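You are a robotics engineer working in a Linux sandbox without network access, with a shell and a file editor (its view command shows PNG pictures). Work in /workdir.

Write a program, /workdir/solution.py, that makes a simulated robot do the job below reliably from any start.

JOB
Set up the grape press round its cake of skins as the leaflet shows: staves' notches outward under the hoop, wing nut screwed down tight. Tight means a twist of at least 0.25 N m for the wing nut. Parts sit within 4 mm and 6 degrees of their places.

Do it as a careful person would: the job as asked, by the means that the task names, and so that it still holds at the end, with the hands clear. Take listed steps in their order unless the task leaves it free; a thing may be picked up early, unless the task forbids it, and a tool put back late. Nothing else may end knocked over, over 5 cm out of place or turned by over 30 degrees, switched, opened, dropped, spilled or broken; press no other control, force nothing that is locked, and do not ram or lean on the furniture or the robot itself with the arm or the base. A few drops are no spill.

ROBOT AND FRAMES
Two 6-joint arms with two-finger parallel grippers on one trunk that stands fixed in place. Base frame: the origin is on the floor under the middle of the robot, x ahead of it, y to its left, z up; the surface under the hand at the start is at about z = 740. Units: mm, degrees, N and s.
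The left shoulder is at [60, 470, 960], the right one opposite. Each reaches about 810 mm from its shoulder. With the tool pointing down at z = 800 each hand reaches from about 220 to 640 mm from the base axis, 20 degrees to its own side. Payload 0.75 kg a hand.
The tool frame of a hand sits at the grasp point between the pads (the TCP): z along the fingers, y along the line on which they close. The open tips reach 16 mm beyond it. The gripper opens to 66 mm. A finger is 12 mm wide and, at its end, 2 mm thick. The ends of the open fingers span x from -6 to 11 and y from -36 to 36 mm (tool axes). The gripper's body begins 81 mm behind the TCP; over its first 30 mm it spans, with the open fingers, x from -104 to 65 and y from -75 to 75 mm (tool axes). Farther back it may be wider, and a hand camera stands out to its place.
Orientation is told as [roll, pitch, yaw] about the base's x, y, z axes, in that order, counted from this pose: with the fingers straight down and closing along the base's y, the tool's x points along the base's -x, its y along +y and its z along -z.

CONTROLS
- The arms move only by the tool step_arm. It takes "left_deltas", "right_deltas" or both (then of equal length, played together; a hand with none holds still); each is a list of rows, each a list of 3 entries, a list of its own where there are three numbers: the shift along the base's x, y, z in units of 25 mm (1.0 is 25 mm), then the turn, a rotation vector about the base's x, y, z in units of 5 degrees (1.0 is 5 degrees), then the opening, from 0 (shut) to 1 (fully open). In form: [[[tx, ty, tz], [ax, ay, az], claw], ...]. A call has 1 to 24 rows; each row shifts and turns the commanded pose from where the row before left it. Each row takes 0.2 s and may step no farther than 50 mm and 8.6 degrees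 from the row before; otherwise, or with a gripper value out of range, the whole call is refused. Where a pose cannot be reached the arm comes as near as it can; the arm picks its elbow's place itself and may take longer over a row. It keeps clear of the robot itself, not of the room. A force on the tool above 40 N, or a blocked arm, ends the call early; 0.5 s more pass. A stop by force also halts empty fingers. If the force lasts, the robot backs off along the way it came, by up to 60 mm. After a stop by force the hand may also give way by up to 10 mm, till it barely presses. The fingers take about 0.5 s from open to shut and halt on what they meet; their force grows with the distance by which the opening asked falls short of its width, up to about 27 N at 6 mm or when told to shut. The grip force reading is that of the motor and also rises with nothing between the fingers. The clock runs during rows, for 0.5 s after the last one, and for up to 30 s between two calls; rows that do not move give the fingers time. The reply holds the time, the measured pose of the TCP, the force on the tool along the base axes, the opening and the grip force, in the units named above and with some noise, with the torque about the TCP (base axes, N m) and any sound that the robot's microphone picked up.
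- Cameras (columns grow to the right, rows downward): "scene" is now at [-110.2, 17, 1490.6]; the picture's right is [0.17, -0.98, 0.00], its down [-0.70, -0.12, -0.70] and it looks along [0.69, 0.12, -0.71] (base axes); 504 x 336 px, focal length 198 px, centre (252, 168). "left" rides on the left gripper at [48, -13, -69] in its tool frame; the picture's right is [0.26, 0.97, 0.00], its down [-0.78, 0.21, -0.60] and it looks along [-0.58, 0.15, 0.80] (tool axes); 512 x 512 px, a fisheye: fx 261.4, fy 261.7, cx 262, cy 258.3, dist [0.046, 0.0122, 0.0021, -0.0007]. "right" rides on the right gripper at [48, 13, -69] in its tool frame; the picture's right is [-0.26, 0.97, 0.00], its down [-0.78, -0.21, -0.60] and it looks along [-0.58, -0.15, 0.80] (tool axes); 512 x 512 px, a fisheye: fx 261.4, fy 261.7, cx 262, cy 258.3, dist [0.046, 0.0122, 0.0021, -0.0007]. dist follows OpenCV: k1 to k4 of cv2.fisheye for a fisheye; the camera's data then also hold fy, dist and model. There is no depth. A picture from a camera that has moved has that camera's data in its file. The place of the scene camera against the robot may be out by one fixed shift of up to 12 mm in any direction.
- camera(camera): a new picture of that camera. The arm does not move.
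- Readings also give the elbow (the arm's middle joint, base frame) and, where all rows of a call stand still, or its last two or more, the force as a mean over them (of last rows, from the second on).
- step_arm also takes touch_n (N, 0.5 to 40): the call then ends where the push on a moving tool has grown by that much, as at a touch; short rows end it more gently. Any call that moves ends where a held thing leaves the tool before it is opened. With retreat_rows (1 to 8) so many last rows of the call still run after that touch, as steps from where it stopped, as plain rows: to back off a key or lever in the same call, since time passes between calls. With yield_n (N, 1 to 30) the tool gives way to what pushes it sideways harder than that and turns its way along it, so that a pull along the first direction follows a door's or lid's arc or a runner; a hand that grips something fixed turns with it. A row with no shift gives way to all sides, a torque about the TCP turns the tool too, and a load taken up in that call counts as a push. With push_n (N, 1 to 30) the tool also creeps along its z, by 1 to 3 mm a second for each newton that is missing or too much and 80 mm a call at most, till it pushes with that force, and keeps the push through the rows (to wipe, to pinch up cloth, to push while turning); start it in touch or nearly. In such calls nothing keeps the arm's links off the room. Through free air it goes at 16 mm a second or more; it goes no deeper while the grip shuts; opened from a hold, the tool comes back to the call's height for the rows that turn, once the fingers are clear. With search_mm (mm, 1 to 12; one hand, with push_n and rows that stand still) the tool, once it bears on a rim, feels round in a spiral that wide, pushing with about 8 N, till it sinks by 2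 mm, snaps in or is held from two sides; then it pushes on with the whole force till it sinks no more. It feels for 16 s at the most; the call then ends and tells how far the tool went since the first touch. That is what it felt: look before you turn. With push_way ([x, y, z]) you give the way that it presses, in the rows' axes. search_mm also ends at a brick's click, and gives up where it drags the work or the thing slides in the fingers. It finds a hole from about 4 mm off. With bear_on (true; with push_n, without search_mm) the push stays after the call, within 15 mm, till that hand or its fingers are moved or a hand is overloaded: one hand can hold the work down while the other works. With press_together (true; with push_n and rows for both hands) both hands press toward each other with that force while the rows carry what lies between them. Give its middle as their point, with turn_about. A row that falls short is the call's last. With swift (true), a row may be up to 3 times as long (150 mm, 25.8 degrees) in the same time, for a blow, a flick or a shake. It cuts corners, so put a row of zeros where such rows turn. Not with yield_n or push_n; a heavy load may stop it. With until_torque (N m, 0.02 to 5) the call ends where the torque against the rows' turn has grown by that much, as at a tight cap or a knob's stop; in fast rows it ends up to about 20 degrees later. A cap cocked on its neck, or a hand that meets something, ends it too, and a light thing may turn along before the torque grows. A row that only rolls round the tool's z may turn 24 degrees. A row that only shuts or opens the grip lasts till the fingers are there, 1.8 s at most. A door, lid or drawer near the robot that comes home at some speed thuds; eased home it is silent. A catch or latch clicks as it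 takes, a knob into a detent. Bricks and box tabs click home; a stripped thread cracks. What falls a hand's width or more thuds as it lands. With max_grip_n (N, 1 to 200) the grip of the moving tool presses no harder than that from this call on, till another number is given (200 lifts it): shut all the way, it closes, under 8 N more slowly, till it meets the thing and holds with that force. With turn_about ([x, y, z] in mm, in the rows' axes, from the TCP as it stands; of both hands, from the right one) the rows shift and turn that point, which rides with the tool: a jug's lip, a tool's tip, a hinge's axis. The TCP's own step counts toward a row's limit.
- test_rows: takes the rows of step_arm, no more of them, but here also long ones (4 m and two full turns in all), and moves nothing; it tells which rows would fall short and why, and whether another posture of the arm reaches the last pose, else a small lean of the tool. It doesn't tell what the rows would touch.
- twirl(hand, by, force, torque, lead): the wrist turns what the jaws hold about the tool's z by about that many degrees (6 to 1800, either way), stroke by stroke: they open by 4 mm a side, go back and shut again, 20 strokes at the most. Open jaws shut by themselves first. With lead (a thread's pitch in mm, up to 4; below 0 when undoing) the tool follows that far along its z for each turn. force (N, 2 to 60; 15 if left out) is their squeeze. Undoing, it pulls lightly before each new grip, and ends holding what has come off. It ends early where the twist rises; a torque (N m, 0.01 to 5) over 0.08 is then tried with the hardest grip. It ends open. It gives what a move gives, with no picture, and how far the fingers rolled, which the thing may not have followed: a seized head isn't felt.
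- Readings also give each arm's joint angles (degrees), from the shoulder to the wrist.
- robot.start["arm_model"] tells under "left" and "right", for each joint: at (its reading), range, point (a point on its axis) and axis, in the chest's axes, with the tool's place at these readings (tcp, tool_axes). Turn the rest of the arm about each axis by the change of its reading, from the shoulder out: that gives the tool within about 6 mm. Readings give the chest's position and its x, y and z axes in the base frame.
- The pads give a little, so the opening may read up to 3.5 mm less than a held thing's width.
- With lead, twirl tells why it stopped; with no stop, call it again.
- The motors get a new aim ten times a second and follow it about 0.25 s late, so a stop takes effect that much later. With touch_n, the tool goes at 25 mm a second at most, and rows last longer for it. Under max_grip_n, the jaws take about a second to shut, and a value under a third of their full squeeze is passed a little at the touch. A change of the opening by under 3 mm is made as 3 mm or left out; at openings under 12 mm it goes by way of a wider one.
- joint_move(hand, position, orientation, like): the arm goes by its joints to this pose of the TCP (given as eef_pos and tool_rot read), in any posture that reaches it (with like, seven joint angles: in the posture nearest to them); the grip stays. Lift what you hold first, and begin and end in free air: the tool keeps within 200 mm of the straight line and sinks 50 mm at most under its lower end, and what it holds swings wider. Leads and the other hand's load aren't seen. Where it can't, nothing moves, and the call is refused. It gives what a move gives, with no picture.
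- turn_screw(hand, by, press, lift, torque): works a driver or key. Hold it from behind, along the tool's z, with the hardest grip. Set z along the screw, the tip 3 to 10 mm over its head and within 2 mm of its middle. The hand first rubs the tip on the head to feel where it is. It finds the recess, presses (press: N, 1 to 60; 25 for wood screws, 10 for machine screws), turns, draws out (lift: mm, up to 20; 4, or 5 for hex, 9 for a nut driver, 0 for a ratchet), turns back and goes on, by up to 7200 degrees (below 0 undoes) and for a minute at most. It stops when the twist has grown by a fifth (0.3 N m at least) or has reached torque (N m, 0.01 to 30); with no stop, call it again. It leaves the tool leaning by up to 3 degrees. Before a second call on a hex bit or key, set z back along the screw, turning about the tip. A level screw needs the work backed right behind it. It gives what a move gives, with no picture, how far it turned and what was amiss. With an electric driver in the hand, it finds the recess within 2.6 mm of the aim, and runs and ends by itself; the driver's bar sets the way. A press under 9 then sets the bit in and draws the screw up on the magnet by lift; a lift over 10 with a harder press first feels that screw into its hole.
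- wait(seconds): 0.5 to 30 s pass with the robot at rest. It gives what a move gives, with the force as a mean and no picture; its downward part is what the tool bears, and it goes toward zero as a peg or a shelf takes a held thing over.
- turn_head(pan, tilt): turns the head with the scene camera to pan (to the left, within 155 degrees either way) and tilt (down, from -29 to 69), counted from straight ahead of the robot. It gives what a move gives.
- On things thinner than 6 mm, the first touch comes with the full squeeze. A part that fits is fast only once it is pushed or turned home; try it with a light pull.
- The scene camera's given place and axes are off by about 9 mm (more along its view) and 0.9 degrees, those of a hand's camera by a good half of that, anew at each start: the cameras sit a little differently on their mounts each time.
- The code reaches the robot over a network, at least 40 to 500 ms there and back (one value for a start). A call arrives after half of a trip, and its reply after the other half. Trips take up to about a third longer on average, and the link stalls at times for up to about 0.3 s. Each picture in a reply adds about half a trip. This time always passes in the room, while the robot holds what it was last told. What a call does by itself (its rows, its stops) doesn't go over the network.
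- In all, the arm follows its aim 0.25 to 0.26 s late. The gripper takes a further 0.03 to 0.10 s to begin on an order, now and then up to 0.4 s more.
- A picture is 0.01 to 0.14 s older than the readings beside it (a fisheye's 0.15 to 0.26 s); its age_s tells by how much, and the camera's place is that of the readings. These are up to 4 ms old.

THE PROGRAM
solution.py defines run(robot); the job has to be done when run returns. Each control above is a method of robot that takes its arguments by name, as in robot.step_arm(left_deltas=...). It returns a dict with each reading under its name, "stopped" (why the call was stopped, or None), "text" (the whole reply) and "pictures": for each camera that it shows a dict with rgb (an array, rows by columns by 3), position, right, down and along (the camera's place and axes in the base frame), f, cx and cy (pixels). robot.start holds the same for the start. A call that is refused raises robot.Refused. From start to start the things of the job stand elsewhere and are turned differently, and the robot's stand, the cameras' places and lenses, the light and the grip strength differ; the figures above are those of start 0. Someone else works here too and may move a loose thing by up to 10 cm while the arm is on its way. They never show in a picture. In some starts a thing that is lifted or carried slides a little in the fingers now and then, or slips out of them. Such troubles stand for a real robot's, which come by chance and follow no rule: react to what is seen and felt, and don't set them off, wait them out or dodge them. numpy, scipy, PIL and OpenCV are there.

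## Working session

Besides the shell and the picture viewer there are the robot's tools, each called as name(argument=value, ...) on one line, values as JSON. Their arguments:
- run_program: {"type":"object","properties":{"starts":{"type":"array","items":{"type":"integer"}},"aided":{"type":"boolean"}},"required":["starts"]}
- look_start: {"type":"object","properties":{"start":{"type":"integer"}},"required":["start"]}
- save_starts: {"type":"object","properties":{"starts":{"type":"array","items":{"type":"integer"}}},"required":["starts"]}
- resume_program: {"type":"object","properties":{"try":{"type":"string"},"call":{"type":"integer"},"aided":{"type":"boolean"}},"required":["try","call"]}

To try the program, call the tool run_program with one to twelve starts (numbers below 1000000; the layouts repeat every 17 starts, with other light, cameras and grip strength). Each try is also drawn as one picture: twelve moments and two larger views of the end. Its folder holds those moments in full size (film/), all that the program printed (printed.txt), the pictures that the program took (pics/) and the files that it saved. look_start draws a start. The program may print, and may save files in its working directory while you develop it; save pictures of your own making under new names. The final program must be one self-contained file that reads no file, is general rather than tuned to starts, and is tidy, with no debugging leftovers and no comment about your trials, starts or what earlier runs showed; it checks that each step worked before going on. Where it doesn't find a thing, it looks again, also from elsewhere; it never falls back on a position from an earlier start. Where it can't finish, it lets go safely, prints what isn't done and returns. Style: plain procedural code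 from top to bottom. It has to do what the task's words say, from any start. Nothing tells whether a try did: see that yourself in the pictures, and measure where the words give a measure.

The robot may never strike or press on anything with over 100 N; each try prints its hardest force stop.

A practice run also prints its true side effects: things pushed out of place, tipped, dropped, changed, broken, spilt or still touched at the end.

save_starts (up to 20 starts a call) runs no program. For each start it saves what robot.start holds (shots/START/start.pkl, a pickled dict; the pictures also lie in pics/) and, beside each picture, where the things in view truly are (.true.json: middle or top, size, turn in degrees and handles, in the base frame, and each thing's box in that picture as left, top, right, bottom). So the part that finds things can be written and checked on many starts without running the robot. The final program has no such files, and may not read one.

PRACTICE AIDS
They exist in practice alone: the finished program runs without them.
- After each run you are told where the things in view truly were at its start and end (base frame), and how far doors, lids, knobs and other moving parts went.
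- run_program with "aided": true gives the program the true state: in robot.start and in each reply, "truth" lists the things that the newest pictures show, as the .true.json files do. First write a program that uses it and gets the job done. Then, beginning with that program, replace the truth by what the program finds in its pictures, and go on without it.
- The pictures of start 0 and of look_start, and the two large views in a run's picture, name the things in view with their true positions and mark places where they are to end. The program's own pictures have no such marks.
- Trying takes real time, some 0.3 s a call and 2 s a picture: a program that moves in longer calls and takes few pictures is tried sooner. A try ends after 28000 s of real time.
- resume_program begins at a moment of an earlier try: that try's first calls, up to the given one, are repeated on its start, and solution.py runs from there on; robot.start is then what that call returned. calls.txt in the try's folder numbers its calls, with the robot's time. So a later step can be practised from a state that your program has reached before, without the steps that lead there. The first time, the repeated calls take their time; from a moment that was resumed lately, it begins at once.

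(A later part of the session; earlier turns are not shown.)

```bash
cd /workdir; cat src/a_poses.py src/b_shapes.py
```

```text
"""Sets up the grape press: staves, hoop, boards, blocks, plate and wing nut.

The hand cameras find the parts by fitting their shapes to the pictures. One
Kalman filter keeps the parts' places together with the errors of the arms'
joints and of the cameras' mounts. Units are mm, degrees and N.
"""
import itertools
from types import SimpleNamespace

import cv2
import numpy as np
from numpy.linalg import inv, norm, solve

TABLE = 740.0
TABLE_AREA = (170, 950, -720, 720)
UP = np.array([0.0, 0.0, 1.0])
world = SimpleNamespace()


# ------------------------------------------------------------------ poses

def pose(shift=(0, 0, 0), turn=(0, 0, 0)):
    """A 4 x 4 pose from a position and a rotation vector."""
    T = np.eye(4)
    T[:3, :3] = cv2.Rodrigues(np.radians(np.asarray(turn, float)))[0]
    T[:3, 3] = shift
    return T


def spin(x=0.0, y=0.0, z=0.0):
    return pose(turn=(x, y, z))


def nudge(twist):
    return pose(twist[:3], twist[3:])


def gap(T):
    """The position and rotation vector of a pose: the inverse of nudge."""
    w = np.array([T[2, 1] - T[1, 2], T[0, 2] - T[2, 0], T[1, 0] - T[0, 1]]) / 2
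    if norm(w) < 1e-3 and np.trace(T[:3, :3]) > 0:
        return np.r_[T[:3, 3], np.degrees(w)]
    return np.r_[T[:3, 3], np.degrees(cv2.Rodrigues(T[:3, :3])[0].ravel())]


def apply(T, points):
    return np.asarray(points, float) @ T[:3, :3].T + T[:3, 3]


def moved(T, shift):
    return pose(shift) @ T


def raised(T, height):
    return moved(T, height * UP)


def heading(v):
    return np.degrees(np.arctan2(v[1], v[0]))


def wrap(angle, period=360):
    return (angle + period / 2) % period - period / 2


def between(A, B, share):
    """The pose that lies this share of the straight way from A to B."""
    return A @ nudge(share * gap(inv(A) @ B))


def pointing(place, azimuth, lean=0.0, roll=0.0):
    """A tool pose whose fingers lean from straight down toward the azimuth."""
    return pose(place, (0, 0, azimuth)) @ spin(y=-lean) @ spin(z=roll) @ spin(y=180)


# ------------------------------------------------------------------ shapes

ON_EDGE = spin(x=90)
SLOT_RADIUS, SLOT_FLOOR, SLOT_TOP = 61.5, 26.0, 41.3
CAKE_TOP, SPINDLE_TOP = 98.0, 201.0


def polygon(apothem, sides):
    a = (np.arange(sides) + 0.5) * 2 * np.pi / sides
    return apothem / np.cos(np.pi / sides) * np.c_[np.cos(a), np.sin(a)]


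def circle(radius, sides=32):
    return polygon(radius * (1 + np.cos(np.pi / sides)) / 2, sides)


def rect(x0, x1, y0, y1):
    y0, y1 = sorted((y0, y1))
    return np.array([[x0, y0], [x1, y0], [x1, y1], [x0, y1]], float)


def prism(bottom, z0, z1, stuff="", top=None, holes=(), frame=np.eye(4)):
    """A convex solid between two outlines, with its planes and its edges."""
    top = bottom if top is None else top
    low = apply(frame, np.c_[bottom, np.full(len(bottom), z0)])
    high = apply(frame, np.c_[top, np.full(len(top), z1)])
    low2, high2 = np.roll(low, -1, 0), np.roll(high, -1, 0)
    side = np.cross(low2 - low, high - low)
    side /= norm(side, axis=1)[:, None]
    up = np.tile(frame[:3, 2], (len(low), 1))
    normals = np.vstack([side, up[0], -up[0]])
    edges = [np.stack([low, low2, side, -up], 1), np.stack([high, high2, side, up], 1),
             np.stack([low, high, side, np.roll(side, 1, 0)], 1)]
    corners = np.vstack([low, high])
    middle = corners.mean(0)
    return SimpleNamespace(
        normals=normals, offsets=(normals * np.vstack([low, high[0], low[0]])).sum(1),
        edges=np.vstack(edges + [hole.edges for hole in holes]), stuff=stuff, holes=holes,
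        corners=corners, middle=middle, radius=norm(corners - middle, axis=1).max())


def outside(solid, points):
    """How far the points lie outside the solid, its holes left aside."""
    return (points @ solid.normals.T - solid.offsets).max(-1)


def skin(solid, spacing):
    """Points spread over the surface of a solid."""
    low, high = np.split(solid.corners, 2)
    layers = np.linspace(0, 1, int(norm(high - low, axis=1).max() / spacing) + 2)
    rings = [low + share * (high - low) for share in layers]
    for cap in (low, high):
        middle = cap.mean(0)
        count = int(norm(cap - middle, axis=1).max() / spacing) + 1
        rings += [middle + share * (cap - middle) for share in np.arange(count) / count]
    points = np.vstack([np.linspace(a, b, int(norm(b - a) / spacing * 1.5) + 2)
                        for ring in rings for a, b in zip(ring, np.roll(ring, -1, 0))])
    for hole in solid.holes:
        points = points[outside(hole, points) > 0.01]
    return points[np.unique(np.round(points / spacing), axis=0, return_index=True)[1]]


def kind(name, solids, rests=(np.eye(4),), turns=360, spacing=5.0):
    """A kind of thing. Rests are the ways it lies; turns is its period in yaw."""
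    cloud = np.vstack([skin(solid, spacing) for solid in solids])
    middle = (cloud.min(0) + cloud.max(0)) / 2
    rests = [raised(R, -min(apply(R, s.corners)[:, 2].min() for s in solids)) for R in rests]
    return SimpleNamespace(
        name=name, solids=solids, stuff=solids[0].stuff, rests=rests, turns=turns, cloud=cloud,
        marks=cloud[::2], middle=middle, radius=norm(cloud - middle, axis=1).max())


def base_solids():
    basin = prism(circle(91.5, 48), SLOT_FLOOR, 39.5, top=circle(98.7, 48))
    slots = [prism(rect(55, 68, -19.2, 19.2), SLOT_FLOOR, SLOT_TOP, frame=spin(z=45 * k))
             for k in range(8)]
    return [prism(circle(95.8, 48), 14.6, 39.5, "red", top=circle(102.3, 48), holes=[basin]),
            prism(polygon(72.3, 8), SLOT_FLOOR, SLOT_TOP, "iron", holes=slots),
            prism(circle(50.6), SLOT_TOP, CAKE_TOP, "cake"),
            prism(circle(7.5, 16), CAKE_TOP, 196.5, "steel"),
            prism(circle(7.5, 16), 196.5, SPINDLE_TOP, "steel", top=circle(6, 16))]


def stave_solids():
    neck = [[-6, 79], [1, 79], [1, 94], [-2.7, 102], [-6, 102]]
    return [prism(rect(-6, 6, -19, 19), 0, 79, "oak"), prism(neck, -19, 19, "oak", frame=ON_EDGE)]


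def hoop_solids():
    ring = prism(polygon(67.4, 8), 0, 18, "iron", holes=[prism(polygon(62.6, 8), 0, 18)])
    return [ring] + [prism(rect(67.4, 90.5, -6.7, 6.7), 1, 17, "iron", frame=spin(z=a))
                     for a in (0, 180)]


def board_solids():
    arc = np.linspace(-1, 1, 17) * np.arccos(0.9 / 52.5)
    notch = prism(rect(0.9, 9.3, -9.3, 9.3), 0, 13)
    return [prism(52.5 * np.c_[np.cos(arc), np.sin(arc)], 0, 13, "pine", holes=[notch]),
            prism(rect(19, 33, -40, 40), 13, 35, "pine"),
            prism(rect(19, 33, 35.7, 40), 35, 41, "pine"),
            prism(rect(19, 33, -35.7, -40), 35, 41, "pine")]


def plate_solids():
    bore = [prism(circle(8.2, 16), 0, 20)]
    return [prism(circle(34), 0, 6, "red", holes=bore),
            prism(circle(17, 24), 6, 20, "red", holes=bore)]


def nut_solids():
    boss = prism(circle(16.1, 24), 0, 19.5, "brass", holes=[prism(circle(8, 16), 0, 19.5)])
    wing = [[14, 2], [30, 12], [30, 34], [20, 34], [14, 18.6]]
    return [boss] + [prism(wing, -4.1, 4.1, "brass", frame=spin(z=a) @ ON_EDGE) for a in (0, 180)]


def fingertips(width):
    """The front wedges of both fingers, in the tool frame."""
    w = width / 2
    return [prism(rect(-16.7, 16.4, s * (w + 3.9), s * (w + 19.1)), -25, 16.7, "finger",
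                  top=rect(-1.9, 7.9, s * (w - 0.2), s * (w + 1.5))) for s in (1, -1)]


def finger_roots(width):
    w = width / 2
    return [solid for s in (1, -1) for solid in (
        prism(rect(-28, 30, s * (w + 5), s * (w + 25)), -46, -25, "root",
              top=rect(-17.5, 21, s * (w + 3.5), s * (w + 20))),
        prism(rect(-28, 30, s * (w + 5), s * (w + 25)), -80, -46, "root"))]


HAND_BODY = [prism(rect(-27, 30, -75, 75), -102, -78), prism(rect(-104, -25, -24, 24), -135, -81),
             prism(rect(28, 65, -25, 25), -90, -63), prism(rect(-32, 32, -32, 32), -235, -100)]

BASE = kind("press base", base_solids(), turns=45, spacing=6)
BASE.rests, BASE.marks = [np.eye(4)], BASE.cloud[norm(BASE.cloud[:, :2], axis=1) > 80]
STAVE = kind("stave", stave_solids(),
             [np.eye(4), spin(y=-90), spin(y=90), spin(x=90), spin(x=-90)])
HOOP = kind("hoop", hoop_solids(), turns=180)
BOARD = kind("half board", board_solids())
BLOCK = kind("block", [prism(rect(-50, 50, -12, 12), 0, 24, "dark")], turns=180)
PLATE = kind("pressure plate", plate_solids(), turns=15)
NUT = kind("wing nut", nut_solids(), turns=180, spacing=4)
RACK_SLOTS = [pose((x, y, 5), (0, 0, 0)) for x in (-78, -26, 26, 78) for y in (-37.5, 37.5)]
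RACK = kind("rack", [prism(rect(-105, 105, -70, 70), 0, 18, "rack", holes=[
    prism(rect(-6.5, 6.5, -19.5, 19.5), 0, 13, frame=slot) for slot in RACK_SLOTS])], turns=180, spacing=9)
LEAFLET = kind("leaflet", [prism(rect(0, 4, -212, 212), 0, 300, "paper", frame=spin(y=20))], spacing=10)
MUG = kind("mug", [prism(circle(50), 0, 150, "blue")], turns=15, spacing=10)
PLATFORM = prism(rect(-200, 162, -700, 700), 700, 835)
STOCK = [(LEAFLET, 1), (RACK, 1), (MUG, 1), (HOOP, 1), (PLATE, 1), (NUT, 1),
         (BOARD, 2), (BLOCK, 2), (STAVE, 8)]
```

```bash
cd /workdir; cat src/c_filter.py src/e_motion.py src/z_run.py
```

```text
# ------------------------------------------------------------------ arm geometry

UPPER_ARM, FOREARM, HAND = np.array([59.6, 0, 300]), 300.0, 199.7
REACH = 597.0
JOINT_LOW = np.array([-120, -100, 15, -110, 10, -168])
JOINT_HIGH = np.array([120, 68, 160, 110, 119, 168])


def joint_frames(arm, q):
    """The frames of the six joints and of the tool at these joint angles."""
    steps = [((0, 0, 0), 2), ((0, 0, 0), 1), (UPPER_ARM, 1), ((0, 0, FOREARM), 2),
             ((0, 0, 0), 1), ((0, 0, 0), 2)]
    frames = [pose(arm.shoulder)]
    for (shift, axis), angle in zip(steps, q * arm.signs):
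        frames.append(frames[-1] @ pose(shift, angle * np.eye(3)[axis]))
    return frames[1:] + [frames[-1] @ pose((0, 0, HAND))]


def tool_at(arm, q):
    return joint_frames(arm, q)[-1]


def wrist_of(arm, T):
    return T[..., :3, 3] - HAND * T[..., :3, 2] - arm.shoulder


def joints_for(arm, T):
    """The joint angles, elbow up, for one tool pose or an array of them."""
    x, y, z = np.moveaxis(wrist_of(arm, T), -1, 0)
    upper, crook = norm(UPPER_ARM), np.arctan2(UPPER_ARM[0], UPPER_ARM[2])
    cosine = (x * x + y * y + z * z - upper ** 2 - FOREARM ** 2) / (2 * upper * FOREARM)
    bend = np.arccos(np.clip(cosine, -1, 1))
    swivel = np.arctan2(y, x)
    lift = np.arctan2(np.hypot(x, y), z) - crook - np.arctan2(
        FOREARM * np.sin(bend), upper + FOREARM * np.cos(bend))
    c, s = np.cos(swivel), np.sin(swivel)
    C, S = np.cos(lift + bend + crook), np.sin(lift + bend + crook)
    forearm = np.stack([np.stack(row, -1) for row in (
        (c * C, s * C, -S), (-s, c, 0 * c), (c * S, s * S, C))], -2)
    M = forearm @ T[..., :3, :3]
    return arm.signs * np.degrees(np.stack([
        swivel, lift, bend + crook, np.arctan2(M[..., 1, 2], M[..., 0, 2]),
        np.arccos(np.clip(M[..., 2, 2], -1, 1)), np.arctan2(M[..., 2, 1], -M[..., 2, 0])], -1))


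def reachable(arm, T, reach=REACH):
    q = joints_for(arm, T) - arm.offsets
    within = ((q > JOINT_LOW) & (q < JOINT_HIGH)).all(-1)
    return within & (norm(wrist_of(arm, T), axis=-1) < reach)


# ------------------------------------------------------------------ what is where

OFFSET_SPREAD = np.array([2.0, 2.0, 3.0, 3.5, 3.5, 3.0])
PLAY_SPREAD = np.array([0.15, 0.25, 0.3, 0.4, 0.4, 0.4])
MOUNT_SPREAD = np.array([3.5, 3.5, 5.0, 0.35, 0.35, 0.35])


def new_unknowns(spread):
    """Adds six unknowns to the filter and gives their place in it."""
    n = len(world.cov)
    world.cov = np.pad(world.cov, (0, 6))
    world.cov[n:, n:] = np.diag(np.square(spread))
    return slice(n, n + 6)


def new_thing(sort, frame, parent=None, spread=np.zeros(6)):
    return SimpleNamespace(at=new_unknowns(spread), kind=sort, frame=frame, parent=parent,
                           misses=0, sightings=0)


def is_arm(thing):
    return hasattr(thing, "shoulder")


def true_joints(arm):
    return arm.read + arm.offsets + arm.play


def where(thing):
    """The pose of an arm's tool, a camera or a part in the base frame."""
    if is_arm(thing):
        return tool_at(thing, true_joints(thing))
    return thing.frame if thing.parent is None else where(thing.parent) @ thing.frame


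def middle_of(thing):
    return apply(where(thing), thing.kind.middle)


def adjoint(T):
    """Carries a small shift and turn from the frame T to the outer frame."""
    A = np.zeros((6, 6))
    A[:3, :3] = A[3:, 3:] = T[:3, :3]
    A[:3, 3:] = np.radians(np.cross(T[:3, 3], T[:3, :3].T).T)
    return A


def sway(thing):
    """How each unknown of the filter moves the thing, in the base frame."""
    G = np.zeros((6, len(world.cov)))
    if is_arm(thing):
        frames = joint_frames(thing, true_joints(thing))
        axes = [adjoint(F)[:, 3 + axis] for F, axis in zip(frames, (2, 1, 1, 2, 1, 2))]
        G[:, thing.at] = G[:, thing.play_at] = np.transpose(axes) * thing.signs
        return G
    G[:, thing.at] = adjoint(where(thing))
    return G if thing.parent is None else G + sway(thing.parent)


def sway_in_view(thing, camera):
    return adjoint(inv(where(thing))) @ (sway(thing) - sway(camera))


def upright_spread(sort, T, spread):
    """A covariance in the thing's frame from spreads along the base's axes."""
    A = adjoint(inv(T) @ pose(apply(T, sort.middle)))
    return A @ np.diag(np.square(spread)) @ A.T


def loosen(thing, spread):
    world.cov[thing.at, thing.at] += upright_spread(thing.kind, where(thing), spread)


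def put(thing, T, parent, spread):
    """Forgets where the thing was: it is now at about T and goes with the parent."""
    thing.parent, thing.misses = parent, 0
    thing.frame = T if parent is None else inv(where(parent)) @ T
    world.cov[thing.at] = world.cov[:, thing.at] = 0
    loosen(thing, spread)


def absorb(thing, camera, fit):
    """Updates the filter with the fit of a thing to a picture."""
    G = sway_in_view(thing, camera)
    PG = world.cov @ G.T
    gain = PG @ inv(np.eye(6) + fit.weight @ G @ PG)
    change = gain @ (fit.weight @ gap(inv(where(thing)) @ where(camera) @ fit.view) + fit.pull)
    world.cov -= gain @ fit.weight @ PG.T
    world.cov = (world.cov + world.cov.T) / 2
    for arm in world.arms:
        arm.offsets = arm.offsets + change[arm.at]
        arm.play = arm.play + change[arm.play_at]
    for each in world.things + [arm.camera for arm in world.arms]:
        each.frame = each.frame @ nudge(change[each.at])


def fade_play(arm):
    """The part of the joints' errors that goes with the posture fades as the arm moves."""
    keep = 0.97 * np.exp(-norm(arm.read - arm.read_at_picture) / 50)
    arm.read_at_picture = arm.read
    arm.play = keep * arm.play
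    world.cov[arm.play_at] *= keep
    world.cov[:, arm.play_at] *= keep
    world.cov[arm.play_at, arm.play_at] += (1 - keep ** 2) * np.diag(PLAY_SPREAD ** 2)


# ------------------------------------------------------------------ moving

OPEN = 66.0
FRICTION = np.array([0.1, 0.65, 0.35, 0.15, 0.15, 0.15])


def read_pose(reply, side):
    roll, pitch, yaw = reply[side + "_tool_rot"]
    return pose(reply[side + "_eef_pos"], (0, 0, yaw)) @ spin(y=pitch) @ spin(x=roll) @ spin(y=180)


def take_readings(reply):
    for arm in world.arms:
        arm.read = joints_for(arm, read_pose(reply, arm.side))
        arm.width = reply[arm.side + "_grip_width"]


def new_arm(side, start):
    """An arm at its start. Its lag is how far the joints rest from their command."""
    sign = -1 if side == "left" else 1
    tool, shot = read_pose(start, side), start["pictures"][side]
    lens = np.eye(4)
    lens[:3] = np.transpose([shot["right"], shot["down"], shot["along"], shot["position"]])
    arm = SimpleNamespace(
        side=side, shoulder=np.array([60, -470 * sign, 960.0]),
        signs=np.array([sign, 1, 1, sign, 1, sign]), offsets=np.zeros(6), play=np.zeros(6),
        at=new_unknowns(OFFSET_SPREAD), play_at=new_unknowns(PLAY_SPREAD), way=np.zeros(6),
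        command=pointing(tool[:3, 3] + 7 * UP, 0), opening=OPEN, white=None, held=None,
        adrift=False)
    arm.read = arm.read_at_picture = joints_for(arm, tool)
    arm.lag = arm.read - joints_for(arm, arm.command)
    arm.camera = new_thing(None, nudge(gap(inv(tool) @ lens)), arm, MOUNT_SPREAD)
    return arm


def row_to(arm, command):
    shift = command[:3, 3] - arm.command[:3, 3]
    turn = gap(command @ inv(arm.command))[3:]
    count = int(max(norm(shift) / 48, norm(turn) / 8.4)) + 1
    arm.command = command
    return [[(shift / count / 25).tolist(), (turn / count / 5).tolist(), arm.opening / OPEN]] * count


def send(arm, rows, **options):
    """Plays rows on one arm and tells why they were stopped, if they were."""
    for first in range(0, len(rows), 24):
        reply = world.robot.step_arm(**{arm.side + "_deltas": rows[first:first + 24]}, **options)
        take_readings(reply)
        world.reply = reply
        if reply["stopped"] or arm.side + " hand out of reach" in reply["text"]:
            arm.command, arm.adrift = tool_at(arm, arm.read - arm.lag), True
            arm.way = np.zeros(6)
            return reply["stopped"] or "out of reach"
    return None


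def follow(arm, path, free=True, **options):
    """Leads the arm through true joint angles, allowing for its joints' sag and friction."""
    before = last = arm.read
    command, rows = joints_for(arm, arm.command), []
    for q in path:
        aim = q - arm.offsets - arm.play
        moving = np.abs(aim - last) > 0.06
        arm.way = np.where(moving, np.sign(aim - last), arm.way)
        command = np.where(moving, aim - arm.lag + FRICTION * arm.way, command)
        last = np.where(moving, aim, last)
        rows += row_to(arm, tool_at(arm, command))
    stopped = send(arm, rows + row_to(arm, arm.command), **options)
    if free and not stopped:
        if arm.adrift and norm(arm.read - before) > 3:
            command = arm.read - arm.lag + FRICTION * arm.way
            arm.command, arm.adrift = tool_at(arm, command), False
        trail = arm.read - command
        arm.lag = np.where(np.abs(arm.read - before) > 0.2, trail + FRICTION * arm.way,
                           np.clip(arm.lag, trail - FRICTION, trail + FRICTION))
    return stopped


def straight(arm, A, B, pace):
    """Joint angles along the straight way from A to B, a pace apart."""
    far = max(norm(B[:3, 3] - A[:3, 3]) / pace, norm(gap(inv(A) @ B)[3:]) / min(7, pace / 3))
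    return [joints_for(arm, between(A, B, share)) for share in np.linspace(0, 1, int(far) + 2)[1:]]


def glide(arm, goal, pace=12, **options):
    return follow(arm, straight(arm, where(arm), goal, pace), **options)


def settle(arm, goal, slack=1.0, point=(0, 0, 0), tries=6):
    """Goes to a pose near by, and corrects until the point of the tool is within the slack."""
    for _ in range(tries):
        here = where(arm)
        off = norm(apply(goal, point) - apply(here, point))
        if off < slack and norm(gap(inv(here) @ goal)[3:]) < max(0.7, slack / 2):
            return True
        if glide(arm, goal):
            return False
    return False


def set_opening(arm, opening, **options):
    arm.opening = float(np.clip(opening, 0, OPEN))
    return send(arm, row_to(arm, arm.command) * 3, **options)


def begin(robot):
    world.robot, world.cov, world.things = robot, np.zeros((0, 0)), []
    world.dice = np.random.default_rng(0)
    world.arms = [new_arm(side, robot.start) for side in ("left", "right")]
    take_readings(robot.start)
    world.base = new_thing(BASE, pose((450, 0, TABLE)), None, [150, 150, 0.3, 0.1, 0.1, 20])
    world.things.append(world.base)
```

```bash
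cd /workdir; cat src/d_vision.py
```

```text
# ------------------------------------------------------------------ pictures

# Red against green, green against blue and brightness, as logarithms and
# counted from the table's colour: the mean and the spread for each stuff.
TINTS = {
    "oak": ((0.26, 0.2, -0.4), (0.09, 0.16, 0.6)), "dark": ((0.22, 0.0, -0.5), (0.1, 0.2, 0.5)),
    "pine": ((0.03, 0.24, 0.1), (0.05, 0.1, 0.6)), "brass": ((0.03, 0.8, 0), (0.1, 0.3, 0.8)),
    "red": ((0.7, -0.2, -0.4), (0.3, 0.15, 0.7)), "cake": ((0.25, -0.42, -0.5), (0.15, 0.15, 0.6)),
    "iron": ((-0.05, -0.15, -0.9), (0.12, 0.15, 0.45)),
    "steel": ((-0.15, -0.25, 0.2), (0.1, 0.12, 0.8)),
    "rack": ((0.1, 0.17, 0.2), (0.05, 0.08, 0.5)),
    "finger": ((-0.15, -0.25, -0.9), (0.12, 0.15, 0.7)),
    "paper": ((-0.12, -0.17, 0.8), (0.06, 0.08, 0.3)),
    "blue": ((-0.65, -0.75, -0.3), (0.25, 0.25, 0.7))}


def pixel(pic, points):
    """Where points of the camera's frame fall in the fisheye picture."""
    r = np.hypot(points[..., 0], points[..., 1]) + 1e-9
    angle = np.arctan2(r, points[..., 2])
    scale = angle * np.polyval(pic.bend, np.minimum(angle, 1.6) ** 2) / r
    return pic.centre + pic.focal * scale[..., None] * points[..., :2]


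def sight(pic, uv):
    """The unit rays through these pixels."""
    xy = (uv - pic.centre) / pic.focal
    angle = bent = norm(xy, axis=-1, keepdims=True) + 1e-9
    for _ in range(6):
        angle = bent / np.polyval(pic.bend, angle ** 2)
    return np.concatenate([xy * np.sin(angle) / bent, np.cos(angle)], -1)


def in_picture(pic, uv):
    return ((uv > 3) & (uv < pic.size - 4)).all(-1) & (norm(uv - pic.centre, axis=-1) < 292)


def sample(image, uv):
    flat = uv.astype("f4").reshape(len(uv), -1, 2)
    values = cv2.remap(image, flat[..., 0], flat[..., 1], cv2.INTER_LINEAR,
                       borderMode=cv2.BORDER_REPLICATE)
    return values.reshape(uv.shape[:-1] + image.shape[2:])


def table_colour(pic, tint):
    grid = np.mgrid[250:650:6, -500:500:6, TABLE:TABLE + 1].reshape(3, -1).T
    uv = pixel(pic, apply(inv(where(pic.camera)), grid))
    colours = sample(tint, uv[in_picture(pic, uv)])
    colours = colours[colours[:, 2] > np.median(colours[:, 2]) - 0.4]
    near = np.abs(colours[:, :2] - np.median(colours[:, :2], 0)).max(1) < 0.07
    return np.median(colours[near], 0)


def take_picture(arm):
    shot = world.robot.camera(camera=arm.side)["pictures"][arm.side]
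    rgb = shot["rgb"].astype("f4")
    fade_play(arm)
    pic = SimpleNamespace(
        arm=arm, camera=arm.camera, size=np.array(rgb.shape[1::-1]), maps={},
        centre=np.array([shot["cx"], shot["cy"]]), focal=np.array([shot["f"], shot["fy"]]),
        bend=np.r_[shot["dist"][::-1], 1], smooth=cv2.GaussianBlur(rgb, (0, 0), 0.6),
        hand=fingertips(arm.width + 1) + finger_roots(arm.width))
    logs = np.log(cv2.GaussianBlur(rgb, (0, 0), 0.8) + 3)
    tint = np.dstack([logs[..., 0] - logs[..., 1], logs[..., 1] - logs[..., 2], logs.mean(2)])
    if arm.white is None:
        arm.white = table_colour(pic, tint)
    pic.tint = tint - arm.white
    return pic


def likeness(pic, stuff, blur=0):
    """For each pixel, from 0 to 1, how much its colour is that of the stuff."""
    if (stuff, blur) not in pic.maps:
        if blur:
            pic.maps[stuff, blur] = cv2.GaussianBlur(likeness(pic, stuff), (0, 0), blur)
        else:
            mean, spread = np.float32(TINTS[stuff])
            off = np.square((pic.tint - mean) / spread) @ np.full(3, 1 / 3, "f4")
            pic.maps[stuff, blur] = 1 / (1 + off * off * off)
    return pic.maps[stuff, blur]


# ------------------------------------------------------------------ fitting shapes

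def crossing(solid, origin, rays):
    """Where rays enter and leave a convex solid, and the faces that they cross."""
    slope = rays @ solid.normals.T
    t = (solid.offsets - solid.normals @ origin) / np.where(np.abs(slope) < 1e-9, 1e-9, slope)
    enter, leave = np.where(slope < 0, t, -1e9), np.where(slope >= 0, t, 1e9)
    i, j, row = enter.argmax(1), leave.argmin(1), np.arange(len(rays))
    return enter[row, i], leave[row, j], solid.normals[i], -solid.normals[j]


def cast(scene, rays):
    """What the rays meet first among (solids, pose): depth, normal, stuff, index."""
    depth, normal = np.full(len(rays), 1e9), np.zeros((len(rays), 3))
    stuff, owner = np.full(len(rays), "", "U6"), np.full(len(rays), -1)
    for index, (solids, T) in enumerate(scene):
        origin, local = -T[:3, 3] @ T[:3, :3], rays @ T[:3, :3]
        for solid in solids:
            way = solid.middle - origin
            limit = way @ way - solid.radius ** 2
            hit = np.flatnonzero(local @ way > (np.sqrt(limit) if limit > 0 else -1e9))
            if not len(hit):
                continue
            t, end, face, _ = crossing(solid, origin, local[hit])
            met = (t < end) & (t > 0)
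            hit, t, end, face = hit[met], t[met], end[met], face[met]
            for hole in solid.holes:
                enter, leave, _, wall = crossing(hole, origin, local[hit])
                through = (enter <= t + 1e-3) & (leave > t)
                t[through], face[through] = leave[through], wall[through]
            first = t < np.minimum(end, depth[hit]) - 1e-3
            hit = hit[first]
            depth[hit], normal[hit] = t[first], face[first] @ T[:3, :3].T
            stuff[hit], owner[hit] = solid.stuff, index
    return depth, normal, stuff, owner


def outline(pic, solids, T, others, spacing):
    """Points on the visible edges of a shape, with the stuff on their two sides."""
    edges = np.vstack([solid.edges for solid in solids])
    eye = -T[:3, 3] @ T[:3, :3]
    facing = ((eye - edges[:, :1]) * edges[:, 2:]).sum(2)
    sharp = (edges[:, 2] * edges[:, 3]).sum(1) < 0.9
    used = sharp | (facing.prod(1) < 0)
    edges, sharp = edges[used], sharp[used]
    ends = pixel(pic, apply(T, edges[:, :2]))
    run = np.r_[0, np.cumsum(np.minimum(norm(ends[:, 1] - ends[:, 0], axis=1), 500))]
    marks = np.arange(spacing / 2, run[-1], spacing)
    which = np.searchsorted(run, marks) - 1
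    along = edges[which, 1] - edges[which, 0]
    points = edges[which, 0] + ((marks - run[which]) / np.diff(run)[which])[:, None] * along
    uv = pixel(pic, apply(T, points))
    across = (pixel(pic, apply(T, points + 1e-3 * along)) - uv)[:, ::-1] * [-1, 1]
    across /= norm(across, axis=1)[:, None] + 1e-12
    rays = sight(pic, np.vstack([uv - 0.3 * across, uv + 0.3 * across]))
    depth, normal, stuff, owner = [a.reshape((2, len(uv)) + a.shape[1:])
                                   for a in cast([(solids, T)] + others, rays)]
    step = ((normal[0] * normal[1]).sum(1) < 0.9) | (stuff[0] != stuff[1])
    step |= np.abs(depth[0] - depth[1]) > 6
    front = np.abs(depth.min(0) - norm(points - eye, axis=1)) < np.where(sharp[which], 2.5, 12)
    front &= np.where(depth[0] < depth[1], owner[0], owner[1]) == 0
    seen = step & front & in_picture(pic, uv)
    points, uv = points[seen], uv[seen]
    shifts = np.stack([pixel(pic, apply(T, points + 0.01 * axis)) - uv for axis in np.eye(3)], -1)
    flow = 100 * np.concatenate([shifts, np.radians(np.cross(points[:, None], shifts))], -1)
    return SimpleNamespace(points=points, uv=uv, across=across[seen], flow=flow,
                           stuff=stuff[:, seen], own=owner[:, seen] == 0)


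def contrast(pic, rim, twists, blur):
    """For each small move of the shape, how well its outline encloses its colours."""
    score = np.zeros(len(twists))
    for stuff in set(rim.stuff[rim.own].tolist()):
        side = (rim.stuff[1] == stuff) * 1.0 - (rim.stuff[0] == stuff)
        border = side != 0
        if border.any():
            uv = rim.uv[border] + np.moveaxis(rim.flow[border] @ twists.T, 2, 0)
            inward = rim.across[border] * side[border, None] * (1.5 + 0.7 * blur)
            image = likeness(pic, stuff, blur)
            gain = (sample(image, uv + inward) - sample(image, uv - inward)).sum(1)
            score += gain * (0.4 if stuff in ("iron", "steel") else 1)
    return score


def edge_peaks(pic, rim, reach):
    """The picture's edges across each outline point: offsets and credibilities."""
    s = np.arange(-reach - 1, reach + 1.01, 0.5)
    line = rim.uv[:, None] + s[:, None] * rim.across[:, None]
    aside = 1.2 * rim.across[:, None, ::-1] * [1, -1]
    colour = sum(sample(pic.smooth, line + k * aside) for k in (-1, 0, 1)) / 3
    change, level = colour[:, 4:] - colour[:, :-4], (colour[:, 4:] + colour[:, :-4]) / 2 + 12
    length = norm(level, axis=2)
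    plain = (change * level).sum(2) / length
    size = np.sqrt(np.maximum(9 * np.square(change).sum(2) - 8 * plain ** 2, 0))
    before, here, after = size[:, :-2], size[:, 1:-1], size[:, 2:]
    peak = (here > before) & (here >= after)
    offset = s[3:-3] + peak * 0.25 * (before - after) / np.minimum(before - 2 * here + after, -1e-9)
    credit = peak * np.clip((here / length[:, 1:-1] - 0.03) / 0.15, 0, 1)
    for stuff in set(rim.stuff[rim.own].tolist()):
        for side, sign in ((0, -1), (1, 1)):
            mine = (rim.stuff[side] == stuff) & rim.own[side]
            if mine.any():
                spot, inward = line[mine, 3:-3], sign * rim.across[mine, None]
                inner = sample(likeness(pic, stuff), spot + 2 * inward)
                outer = sample(likeness(pic, stuff), spot - 2.5 * inward)
                outer *= (rim.stuff[1 - side, mine] != stuff)[:, None]
                credit[mine] *= (0.15 + 0.85 * inner) * (1 - 0.7 * outer)
    return offset, credit


def rough_fit(pic, solids, T, cov, others):
    """Samples poses round T and keeps those that enclose the right colours."""
    twist, spread = np.zeros(6), cov
    for _ in range(6):
        rim = outline(pic, solids, T @ nudge(twist), others, 7)
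        if len(rim.uv) < 6:
            break
        doubt = np.sqrt(np.einsum("pij,jk,pik->", rim.flow, spread, rim.flow) / len(rim.uv))
        if doubt < 2.5:
            break
        tries = world.dice.standard_normal((600, 6)) @ np.linalg.cholesky(spread).T
        score = contrast(pic, rim, tries, 5 if doubt > 16 else 3 if doubt > 7 else 1.5)
        score -= 0.15 * ((twist + tries) @ inv(cov) * (twist + tries)).sum(1)
        best = tries[np.argsort(-score)[:20]]
        twist, spread = twist + best.mean(0), 1.5 * np.cov(best.T) + 0.03 * spread
    return twist


def fit_shape(pic, solids, T, cov, others, front=-1e9):
    """Fits a shape that is expected at T, in the camera's frame, to the picture's edges."""
    cov = cov + 1e-4 * np.eye(6)
    twist = rough_fit(pic, solids, T, cov, others)
    for blurs in ((3, 2, 1.4), (1.4, 1, 0.7)):
        rim = outline(pic, solids, T @ nudge(twist), others, 3)
        if len(rim.uv) < 15:
            return None
        offset, credit = edge_peaks(pic, rim, int(2.5 * blurs[0]) + 1)
        credit *= rim.points[:, 2:] > front
        slope, step = (rim.across[:, :, None] * rim.flow).sum(1), np.zeros(6)
        for blur in np.repeat(blurs, 3):
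            odds = credit * np.exp(-0.5 * np.square((offset - (slope @ step)[:, None]) / blur))
            total = odds.sum(1) + 1e-9
            trust, error = total / (total + 0.12), (odds * offset).sum(1) / total
            weight = slope.T @ (slope * trust[:, None]) / max(blur, 1) ** 2
            pull = slope.T @ (trust * error) / max(blur, 1) ** 2
            step = solve(weight + inv(cov), pull - solve(cov, twist))
        twist, pull = twist + step, pull - weight @ step
    moved_uv = rim.uv + rim.flow @ step
    fill = np.zeros(rim.own.shape)
    for side, sign in ((0, -1), (1, 1)):
        for stuff in set(rim.stuff[side, rim.own[side]].tolist()):
            inner = sample(likeness(pic, stuff), moved_uv + 1.5 * sign * rim.across)
            fill[side] += inner * (rim.stuff[side] == stuff)
    damping = inv(np.eye(6) + 0.02 * weight)
    return SimpleNamespace(
        weight=damping @ weight, pull=damping @ pull, count=len(trust),
        edges=trust.mean(), fill=fill[rim.own].mean(), view=T @ nudge(twist),
        merit=(trust - 0.4).sum() + contrast(pic, rim, step[None], 0)[0] / 2)


def occluders(pic, sort, T, leaving=None):
    """The hand and the known things that may overlap a thing at T in the picture."""
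    to_camera = inv(where(pic.camera))
    scene = [(pic.hand, inv(pic.camera.frame))]
    way = apply(to_camera @ T, sort.middle)
    for thing in world.things:
        if thing is not leaving:
            view = to_camera @ where(thing)
            other = apply(view, thing.kind.middle)
            span = sort.radius / norm(way) + thing.kind.radius / norm(other)
            if norm(way / norm(way) - other / norm(other)) < 1.2 * span:
                scene.append((thing.kind.solids, view))
    return scene


def fit_thing(pic, thing, variant=np.eye(4)):
    T = where(thing)
    G = adjoint(inv(variant)) @ sway_in_view(thing, pic.camera)
    return fit_shape(pic, thing.kind.solids, inv(where(pic.camera)) @ T @ variant,
                     G @ world.cov @ G.T, occluders(pic, thing.kind, T, thing))


def convincing(fit):
    return fit is not None and fit.edges > 0.42 and fit.fill > 0.45


def track(pic, thing):
    """Fits a known thing to the picture and, if it is there, updates the filter."""
    fit = fit_thing(pic, thing)
    if not convincing(fit):
        return False
    absorb(thing, pic.camera, fit)
    thing.misses, thing.sightings = 0, thing.sightings + 1
    return True


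def calibrate_mount(pic):
    """Finds how the camera sits on the hand from where it sees the fingertips."""
    tips = SimpleNamespace(frame=np.eye(4), parent=pic.arm, at=new_unknowns(np.zeros(6)))
    G = sway_in_view(tips, pic.camera)
    fits = [fit_shape(pic, fingertips(pic.arm.width), inv(pic.camera.frame),
                      G @ world.cov @ G.T, [], front=-20) for _ in range(3)]
    absorb(tips, pic.camera, max(fits, key=lambda fit: fit.merit))


# ------------------------------------------------------------------ finding things

def unexplained(pic, stuff, leaving):
    """The likeness to a stuff, made neutral where the hand and known things are."""
    image = likeness(pic, stuff, 1).copy()
    to_camera = inv(where(pic.camera))
    scene = [(thing.kind.solids, to_camera @ where(thing)) for thing in world.things
             if thing is not leaving]
    mask = np.zeros(image.shape, "u1")
    for solids, T in scene + [(pic.hand, inv(pic.camera.frame))]:
        for solid in solids:
            if solid.stuff == "rack" and stuff == "oak":
                continue
            points = apply(T, np.linspace(solid.edges[:, 0], solid.edges[:, 1], 6).reshape(-1, 3))
            points = points[points[:, 2] > 0]
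            if len(points):
                cv2.fillConvexPoly(mask, cv2.convexHull(pixel(pic, points).astype("i4")), 1)
    image[cv2.dilate(mask, np.ones((3, 3))) > 0] = 0.25
    return image


def candidates(pic, sort, rest, floor, area, leaving=None):
    """Places on a level floor where the colours suggest a thing of this kind."""
    cell = max(3.0, sort.radius / 25)
    xs, ys = np.arange(area[0], area[1], cell), np.arange(area[2], area[3], cell)
    middle = apply(rest, sort.middle) * [1, 1, 0]
    body = apply(rest, sort.marks) - middle
    levels = np.quantile(body[:, 2], [0.15, 0.4, 0.65, 0.9])
    layer_of = np.abs(body[:, 2:] - levels).argmin(1)
    image, to_camera = unexplained(pic, sort.stuff, leaving), inv(where(pic.camera))
    layers = []
    for level in levels:
        grid = np.stack(np.meshgrid(xs, ys, [floor + level], indexing="ij"), -1)[:, :, 0]
        uv = pixel(pic, apply(to_camera, grid))
        layers.append(np.where(in_picture(pic, uv), sample(image, uv), 0.1).astype("f4"))
    half = int(sort.radius / cell) + 2
    yaws = np.arange(0, sort.turns, 15)
    scores = np.zeros((len(yaws), len(xs), len(ys)), "f4")
    for score, yaw in zip(scores, yaws):
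        cells = np.round(apply(spin(z=yaw), body)[:, :2] / cell).astype(int) + half
        for k, layer in enumerate(layers):
            kernel = np.zeros((2 * half + 1,) * 2, "f4")
            np.add.at(kernel, tuple(cells[layer_of == k].T), 1 / len(body))
            score += cv2.filter2D(layer, -1, kernel, borderType=cv2.BORDER_CONSTANT)
    best = scores.max(0)
    peaks = np.argwhere((best == cv2.dilate(best, np.ones((9, 9)))) & (best > 0.42))
    return [(best[i, j], pose((xs[i], ys[j], floor), (0, 0, yaws[scores[:, i, j].argmax()]))
             @ moved(rest, -middle)) for i, j in peaks]


def best_turn(pic, sort, T, spread, leaving=None):
    """Tries a thing near T at all yaws, and gives the best fit of all."""
    to_camera, others = inv(where(pic.camera)), occluders(pic, sort, T, leaving)
    axis = pose(apply(T, sort.middle))
    step = max(30, sort.turns / 8) if sort.turns > 45 else 15
    tries = []
    for yaw in np.arange(0, sort.turns, step):
        turned = axis @ spin(z=yaw) @ inv(axis) @ T
        cov = upright_spread(sort, turned, np.r_[spread[:5], step / 3]) + 1e-4 * np.eye(6)
        rim = outline(pic, sort.solids, to_camera @ turned, others, 5)
        if len(rim.uv) >= 10:
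            twists = world.dice.standard_normal((300, 6)) @ np.linalg.cholesky(cov).T
            tries.append((contrast(pic, rim, twists, 1.5).max(), turned, cov))
    tries.sort(key=lambda entry: -entry[0])
    fits = [fit_shape(pic, sort.solids, to_camera @ turned, cov, others)
            for _, turned, cov in tries[:4]]
    return max(filter(None, fits), key=lambda fit: fit.merit, default=None)


def overlaps(sort, T, thing):
    points = apply(inv(where(thing)) @ T, sort.cloud[::5])
    return any((outside(solid, points) < -2).mean() > 0.15 for solid in thing.kind.solids)


def seek(pic, sort, wanted, rests=None, area=TABLE_AREA):
    """Adds up to so many new things of this kind that the picture shows."""
    ways = [(rest, TABLE) for rest in rests or sort.rests]
    places = sorted((place for rest, floor in ways
                     for place in candidates(pic, sort, rest, floor, area)), key=lambda p: -p[0])
    camera, spread = where(pic.camera), np.array([5, 5, 2, 0.7, 0.7, 8])
    fits = [best_turn(pic, sort, T, spread) for _, T in places[:2 * wanted + 3]]
    found = []
    for fit in sorted(filter(convincing, fits), key=lambda fit: -fit.merit):
        T = camera @ fit.view
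        if len(found) == wanted or any(overlaps(sort, T, thing) for thing in world.things):
            continue
        thing = new_thing(sort, T)
        world.things.append(thing)
        put(thing, resting(sort, T), None, [8, 8, 0.3, 0.2, 0.2, 4])
        if track(pic, thing):
            found.append(thing)
        else:
            world.things.pop()
    return found


def resting(sort, T):
    """The pose nearest to T in which the thing lies squarely on the table."""
    rest = max(sort.rests, key=lambda R: R[2, :3] @ T[2, :3])
    level = spin(z=heading((T @ inv(rest))[:3, 0])) @ rest
    shift = apply(T, sort.middle) - apply(level, sort.middle)
    return moved(level, (shift[0], shift[1], TABLE))


def find_base(pic):
    """Finds the press base anywhere in the picture, even with an uncalibrated arm."""
    base = world.base
    places = sorted(candidates(pic, BASE, np.eye(4), TABLE, TABLE_AREA, base), key=lambda p: -p[0])
    fits = [best_turn(pic, BASE, T, np.array([10, 10, 15, 3, 3, 8]), base) for _, T in places[:2]]
    fit = max(filter(convincing, fits), key=lambda fit: fit.merit, default=None)
    if fit is None:
        return False
    T = where(pic.camera) @ fit.view
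    yaw = heading((inv(where(base)) @ T)[:3, 0])
    fit.view = fit.view @ spin(z=wrap(yaw, 45) - yaw)
    fit.weight, fit.pull = np.diag([0.1, 0.1, 0.1, 1, 1, 1]), np.zeros(6)
    absorb(base, pic.camera, fit)
    return track(pic, base)


def in_sight(pic, thing, farthest):
    """The share of a thing that the picture should show."""
    T = where(thing)
    points = apply(inv(where(pic.camera)) @ T, thing.kind.cloud[::len(thing.kind.cloud) // 40])
    distance = norm(points, axis=1)
    framed = in_picture(pic, pixel(pic, points)) & (distance < farthest)
    if not framed.any():
        return 0.0
    depth = cast(occluders(pic, thing.kind, T, thing), points / distance[:, None])[0]
    return (framed & (depth > distance - 3)).mean()


def things_of(sort):
    return [thing for thing in world.things if thing.kind is sort]


def take_stock(pic):
    """Follows the known things in a picture, drops those that are gone, and seeks the missing."""
    eye = where(pic.camera)[:3, 3]
    for thing in sorted(world.things, key=lambda thing: norm(middle_of(thing) - eye)):
        if thing.kind is BASE or thing.parent is not None:
            continue
        share = in_sight(pic, thing, 450 + 2 * thing.kind.radius)
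        if share > 0.4 and not track(pic, thing) and share > 0.7:
            thing.misses += 1
            if thing.misses >= min(thing.sightings, 2):
                world.things.remove(thing)
    for sort, count in STOCK:
        if len(things_of(sort)) < count:
            seek(pic, sort, count - len(things_of(sort)))
```

```bash
cd /workdir; cat dev/build.py dev/rec.py dev/t_survey.py dev/h.py dev/sv.py dev/tr.py; cat shots/0/pics/*scene*.true.json | head -80
```

```text
"""python3 dev/build.py [extra.py ...]: joins src/*.py (+ dev extras) into solution.py"""
import glob,sys
def source(extras=()):
    return ''.join(open(f).read() for f in sorted(glob.glob('/workdir/src/*.py'))+list(extras))
if __name__=='__main__':
    head="import os; os.environ['OPENBLAS_NUM_THREADS']='1'\n" if sys.argv[1:] else ''
    open('/workdir/solution.py','w').write(head+source(sys.argv[1:]))


import pickle,time
np.set_printoptions(precision=1,suppress=True,linewidth=170)
class Recorder:
    def __init__(s,robot): s.r=robot;s.start=robot.start;s.Refused=robot.Refused;s.f=open('log.pkl','wb');s.n=0;s.put('start',{},robot.start)
    def put(s,*e): pickle.dump(e,s.f);s.f.flush()
    def __getattr__(s,name):
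        def call(**k):
            r=getattr(s.r,name)(**k);s.n+=1;s.put(name,k,r);s.last=r;return r
        return call
VIEWS=[((330,250,1060),-45,10),((250,200,1010),-80,0),((450,280,1030),-65,20),((330,130,1060),-10,15),((300,380,1040),0,15),((330,400,1000),45,5)]
def run(robot):
    begin(Recorder(robot))
    def hop(arm,p,az,lean):
        s=-arm.signs[0];T=pointing(np.array(p)*[1,s,1],az*s,lean);assert reachable(arm,T),p
        a,b=true_joints(arm),joints_for(arm,T)
        r=follow(arm,np.linspace(a,b,int(np.abs(b-a).max()/5)+2)[1:])
        if r:print(r)
    hop(world.arms[1],(280,420,1080),0,0)
    for arm in world.arms:
        for v in VIEWS:
            hop(arm,*v);world.robot.camera(camera=arm.side)
        hop(arm,(280,420,1080),0,0)
"""offline harness: from h import *; S = the solution's namespace"""
import os; os.environ['OPENBLAS_NUM_THREADS']='1'
import sys,pickle,time,glob; sys.path.insert(0,'/workdir/dev')
import build
open('/workdir/tmp/sol.py','w').write(build.source());sys.path.insert(0,'/workdir/tmp')
from sol import *
import sol
cv2.setNumThreads(1)
np.set_printoptions(precision=1,suppress=True,linewidth=170)
def load(run):
    out=[]
    with open(glob.glob(f'/workdir/runs/{run}*/log.pkl')[0] if not run.endswith('.pkl') else run,'rb') as f:
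        while 1:
            try: out.append(pickle.load(f))
            except EOFError: return out
NAMES={'press base':BASE,'oak stave':STAVE,'iron hoop':HOOP,'half board':BOARD,'dark block':BLOCK,'pressure plate':PLATE,'wing nut':NUT,'stave holder':RACK}
def compare(truth,things=None):
    out=[];free=list(things or world.things)
    for t in truth:
        k=NAMES.get(t['name']);c=[a for a in free if a.kind is k]
        a=min(c,key=lambda a:norm(middle_of(a)-t['centre']),default=None)
        if a is None or norm(middle_of(a)-t['centre'])>40: out.append(f"MISS {t['name']} {t['centre']}");continue
        free.remove(a);d=middle_of(a)-t['centre'];y=wrap(heading(where(a)[:3,0])-t['yaw'],k.turns) if k is not PLATE else 0
        out.append(f"{k.name[:2]}({d[0]:.0f},{d[1]:.0f},{y:.0f})"+('L' if where(a)[2,2]<.9 else ''))
    return ' '.join(out+[f"{'EXTRA ' if a.kind in NAMES.values() and a.kind is not RACK else ''}{a.kind.name[:4]}{where(a)[:2,3].round()}{heading(where(a)[:3,0]):.0f}" for a in free])
def drawn(pic,things=None,size=512,box=None):
    im=(255*(pic.smooth[:,:,::-1]/255.)**0.65).astype('u1')
    c,h=(np.array([256,256.]),256) if box is None else box
    s=size/(2*h);M=np.array([[s,0,size/2-s*c[0]],[0,s,size/2-s*c[1]]]);im=cv2.warpAffine(im,M,(size,size),flags=cv2.INTER_CUBIC)
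    for t in world.things if things is None else things:
        T=where(t);r=outline(pic,t.kind.solids,inv(where(pic.camera))@T,occluders(pic,t.kind,T,t),3 if s<2 else 2)
        for u in r.uv@M[:,:2].T+M[:,2]: cv2.circle(im,(int(round(u[0])),int(round(u[1]))),0 if s<3 else 1,(0,255,0),-1)
    return im[::-1,::-1].copy()
def sheet(ims,c,name='/workdir/tmp/a.png'):
    ims=list(ims)
    while len(ims)%c: ims.append(ims[0]*0)
    cv2.imwrite(name,np.vstack([np.hstack(ims[i:i+c]) for i in range(0,len(ims),c)]))
from h import *
def survey(run,draw=False):
    L=load(run);rb=SimpleNamespace(start=L[0][2]);begin(rb);ims=[];t0=time.time();n={}
    for name,k,r in L[1:]:
        if name!='camera': take_readings(r);continue
        arm=world.arms[k['camera']=='right'];rb.camera=lambda camera:r
        pic=take_picture(arm);n[arm.side]=n.get(arm.side,0)+1
        if n[arm.side]==1: calibrate_mount(pic)
        ok=(n[arm.side]>1 and in_sight(pic,world.base,700)>0.3 and track(pic,world.base)) or (n[arm.side]<3 and find_base(pic))
        if n[arm.side]>2: take_stock(pic)
        if draw: print(arm.side,ok,arm.offsets,arm.play,gap(where(world.base))[[0,1,5]],len(world.things),round(time.time()-t0,1));ims.append(drawn(pic,size=375))
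    print(run,round(time.time()-t0),compare(L[0][2]['truth']))
    if draw: sheet(ims,4)
for r in sys.argv[1:]: survey(r,len(sys.argv)==2)
import json,sys
for s in range(17):
    T=json.load(open(f'shots/{s}/pics/000_scene.true.json'))['things']
    print('--',s, len(T))
    for n in ['press base','oak stave','iron hoop','half board','dark block','pressure plate','wing nut']:
        print('  ',n,' '.join(f"({t['centre'][0]:.0f},{t['centre'][1]:.0f},{t['centre'][2]:.0f} y{t['yaw']:.0f}"+(f" t{t['tilt']}" if t['tilt'] else '')+')' for t in T if t['name']==n))
    for t in T:
        if set(t)-{'name','centre','size','yaw','tilt','foot_top_z','box'}: print(t)
print(set((t['name'],tuple(t['size'])) for s in range(17) for t in json.load(open(f'shots/{s}/pics/000_scene.true.json'))['things']))
{"time_s": 0.0, "things": [{"name": "press base", "centre": [419.0, 3.0, 840.0], "size": [204.0, 204.0, 201.0], "yaw": -100.0, "tilt": 0, "foot_top_z": [740.0, 941.0], "box": [252, 175, 299, 223]}, {"name": "oak stave", "centre": [609.0, 217.0, 791.0], "size": [12.0, 38.0, 102.0], "yaw": -164.0, "tilt": 0, "foot_top_z": [740.0, 842.0], "box": [233, 156, 241, 172]}, {"name": "oak stave", "centre": [596.0, 80.0, 791.0], "size": [12.0, 38.0, 102.0], "yaw": -170.0, "tilt": 0, "foot_top_z": [740.0, 842.0], "box": [259, 161, 268, 177]}, {"name": "oak stave", "centre": [419.0, 432.0, 791.0], "size": [12.0, 38.0, 102.0], "yaw": -111.0, "tilt": 0, "foot_top_z": [740.0, 842.0], "box": [177, 177, 189, 196]}, {"name": "oak stave", "centre": [359.0, 499.0, 791.0], "size": [12.0, 38.0, 102.0], "yaw": -89.0, "tilt": 0, "foot_top_z": [740.0, 842.0], "box": [157, 184, 170, 205]}, {"name": "oak stave", "centre": [639.0, -93.0, 791.0], "size": [12.0, 38.0, 102.0], "yaw": 100.0, "tilt": 0, "foot_top_z": [740.0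, 842.0]}, {"name": "oak stave", "centre": [609.0, 300.0, 791.0], "size": [12.0, 38.0, 102.0], "yaw": 114.0, "tilt": 0, "foot_top_z": [740.0, 842.0], "box": [220, 153, 225, 172]}, {"name": "oak stave", "centre": [512.0, 182.0, 791.0], "size": [12.0, 38.0, 102.0], "yaw": 172.0, "tilt": 0, "foot_top_z": [740.0, 842.0], "box": [236, 170, 245, 187]}, {"name": "oak stave", "centre": [559.0, 171.0, 791.0], "size": [12.0, 38.0, 102.0], "yaw": -30.0, "tilt": 0, "foot_top_z": [740.0, 842.0], "box": [240, 164, 248, 181]}, {"name": "iron hoop", "centre": [336.0, -242.0, 749.0], "size": [181.0, 134.0, 18.0], "yaw": 84.0, "tilt": 0, "foot_top_z": [740.0, 758.0], "box": [310, 213, 357, 248]}, {"name": "half board", "centre": [566.0, -164.0, 760.0], "size": [52.0, 105.0, 41.0], "yaw": -99.0, "tilt": 0, "foot_top_z": [740.0, 781.0], "box": [304, 175, 316, 193]}, {"name": "dark block", "centre": [526.0, -312.0, 752.0], "size": [100.0, 24.0, 24.0], "yaw": -29.0, "tilt": 0, "foot_top_z": [740.0, 764.0], "box": [336, 186, 350, 204]}, {"name": "half board", "centre": [635.0, -330.0, 760.0], "size": [52.0, 105.0, 41.0], "yaw": -1.0, "tilt": 0, "foot_top_z": [740.0, 781.0], "box": [333, 174, 355, 185]}, {"name": "dark block", "centre": [469.0, -478.0, 752.0], "size": [100.0, 24.0, 24.0], "yaw": 54.0, "tilt": 0, "foot_top_z": [740.0, 764.0], "box": [371, 200, 399, 220]}, {"name": "pressure plate", "centre": [368.0, -409.0, 750.0], "size": [68.0, 68.0, 20.0], "yaw": -166.0, "tilt": 0, "foot_top_z": [740.0, 760.0], "box": [364, 222, 382, 237]}, {"name": "wing nut", "centre": [516.0, 256.0, 757.0], "size": [60.0, 32.0, 34.0], "yaw": -6.0, "tilt": 0, "foot_top_z": [740.0, 774.0], "box": [223, 174, 230, 186]}]}
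```

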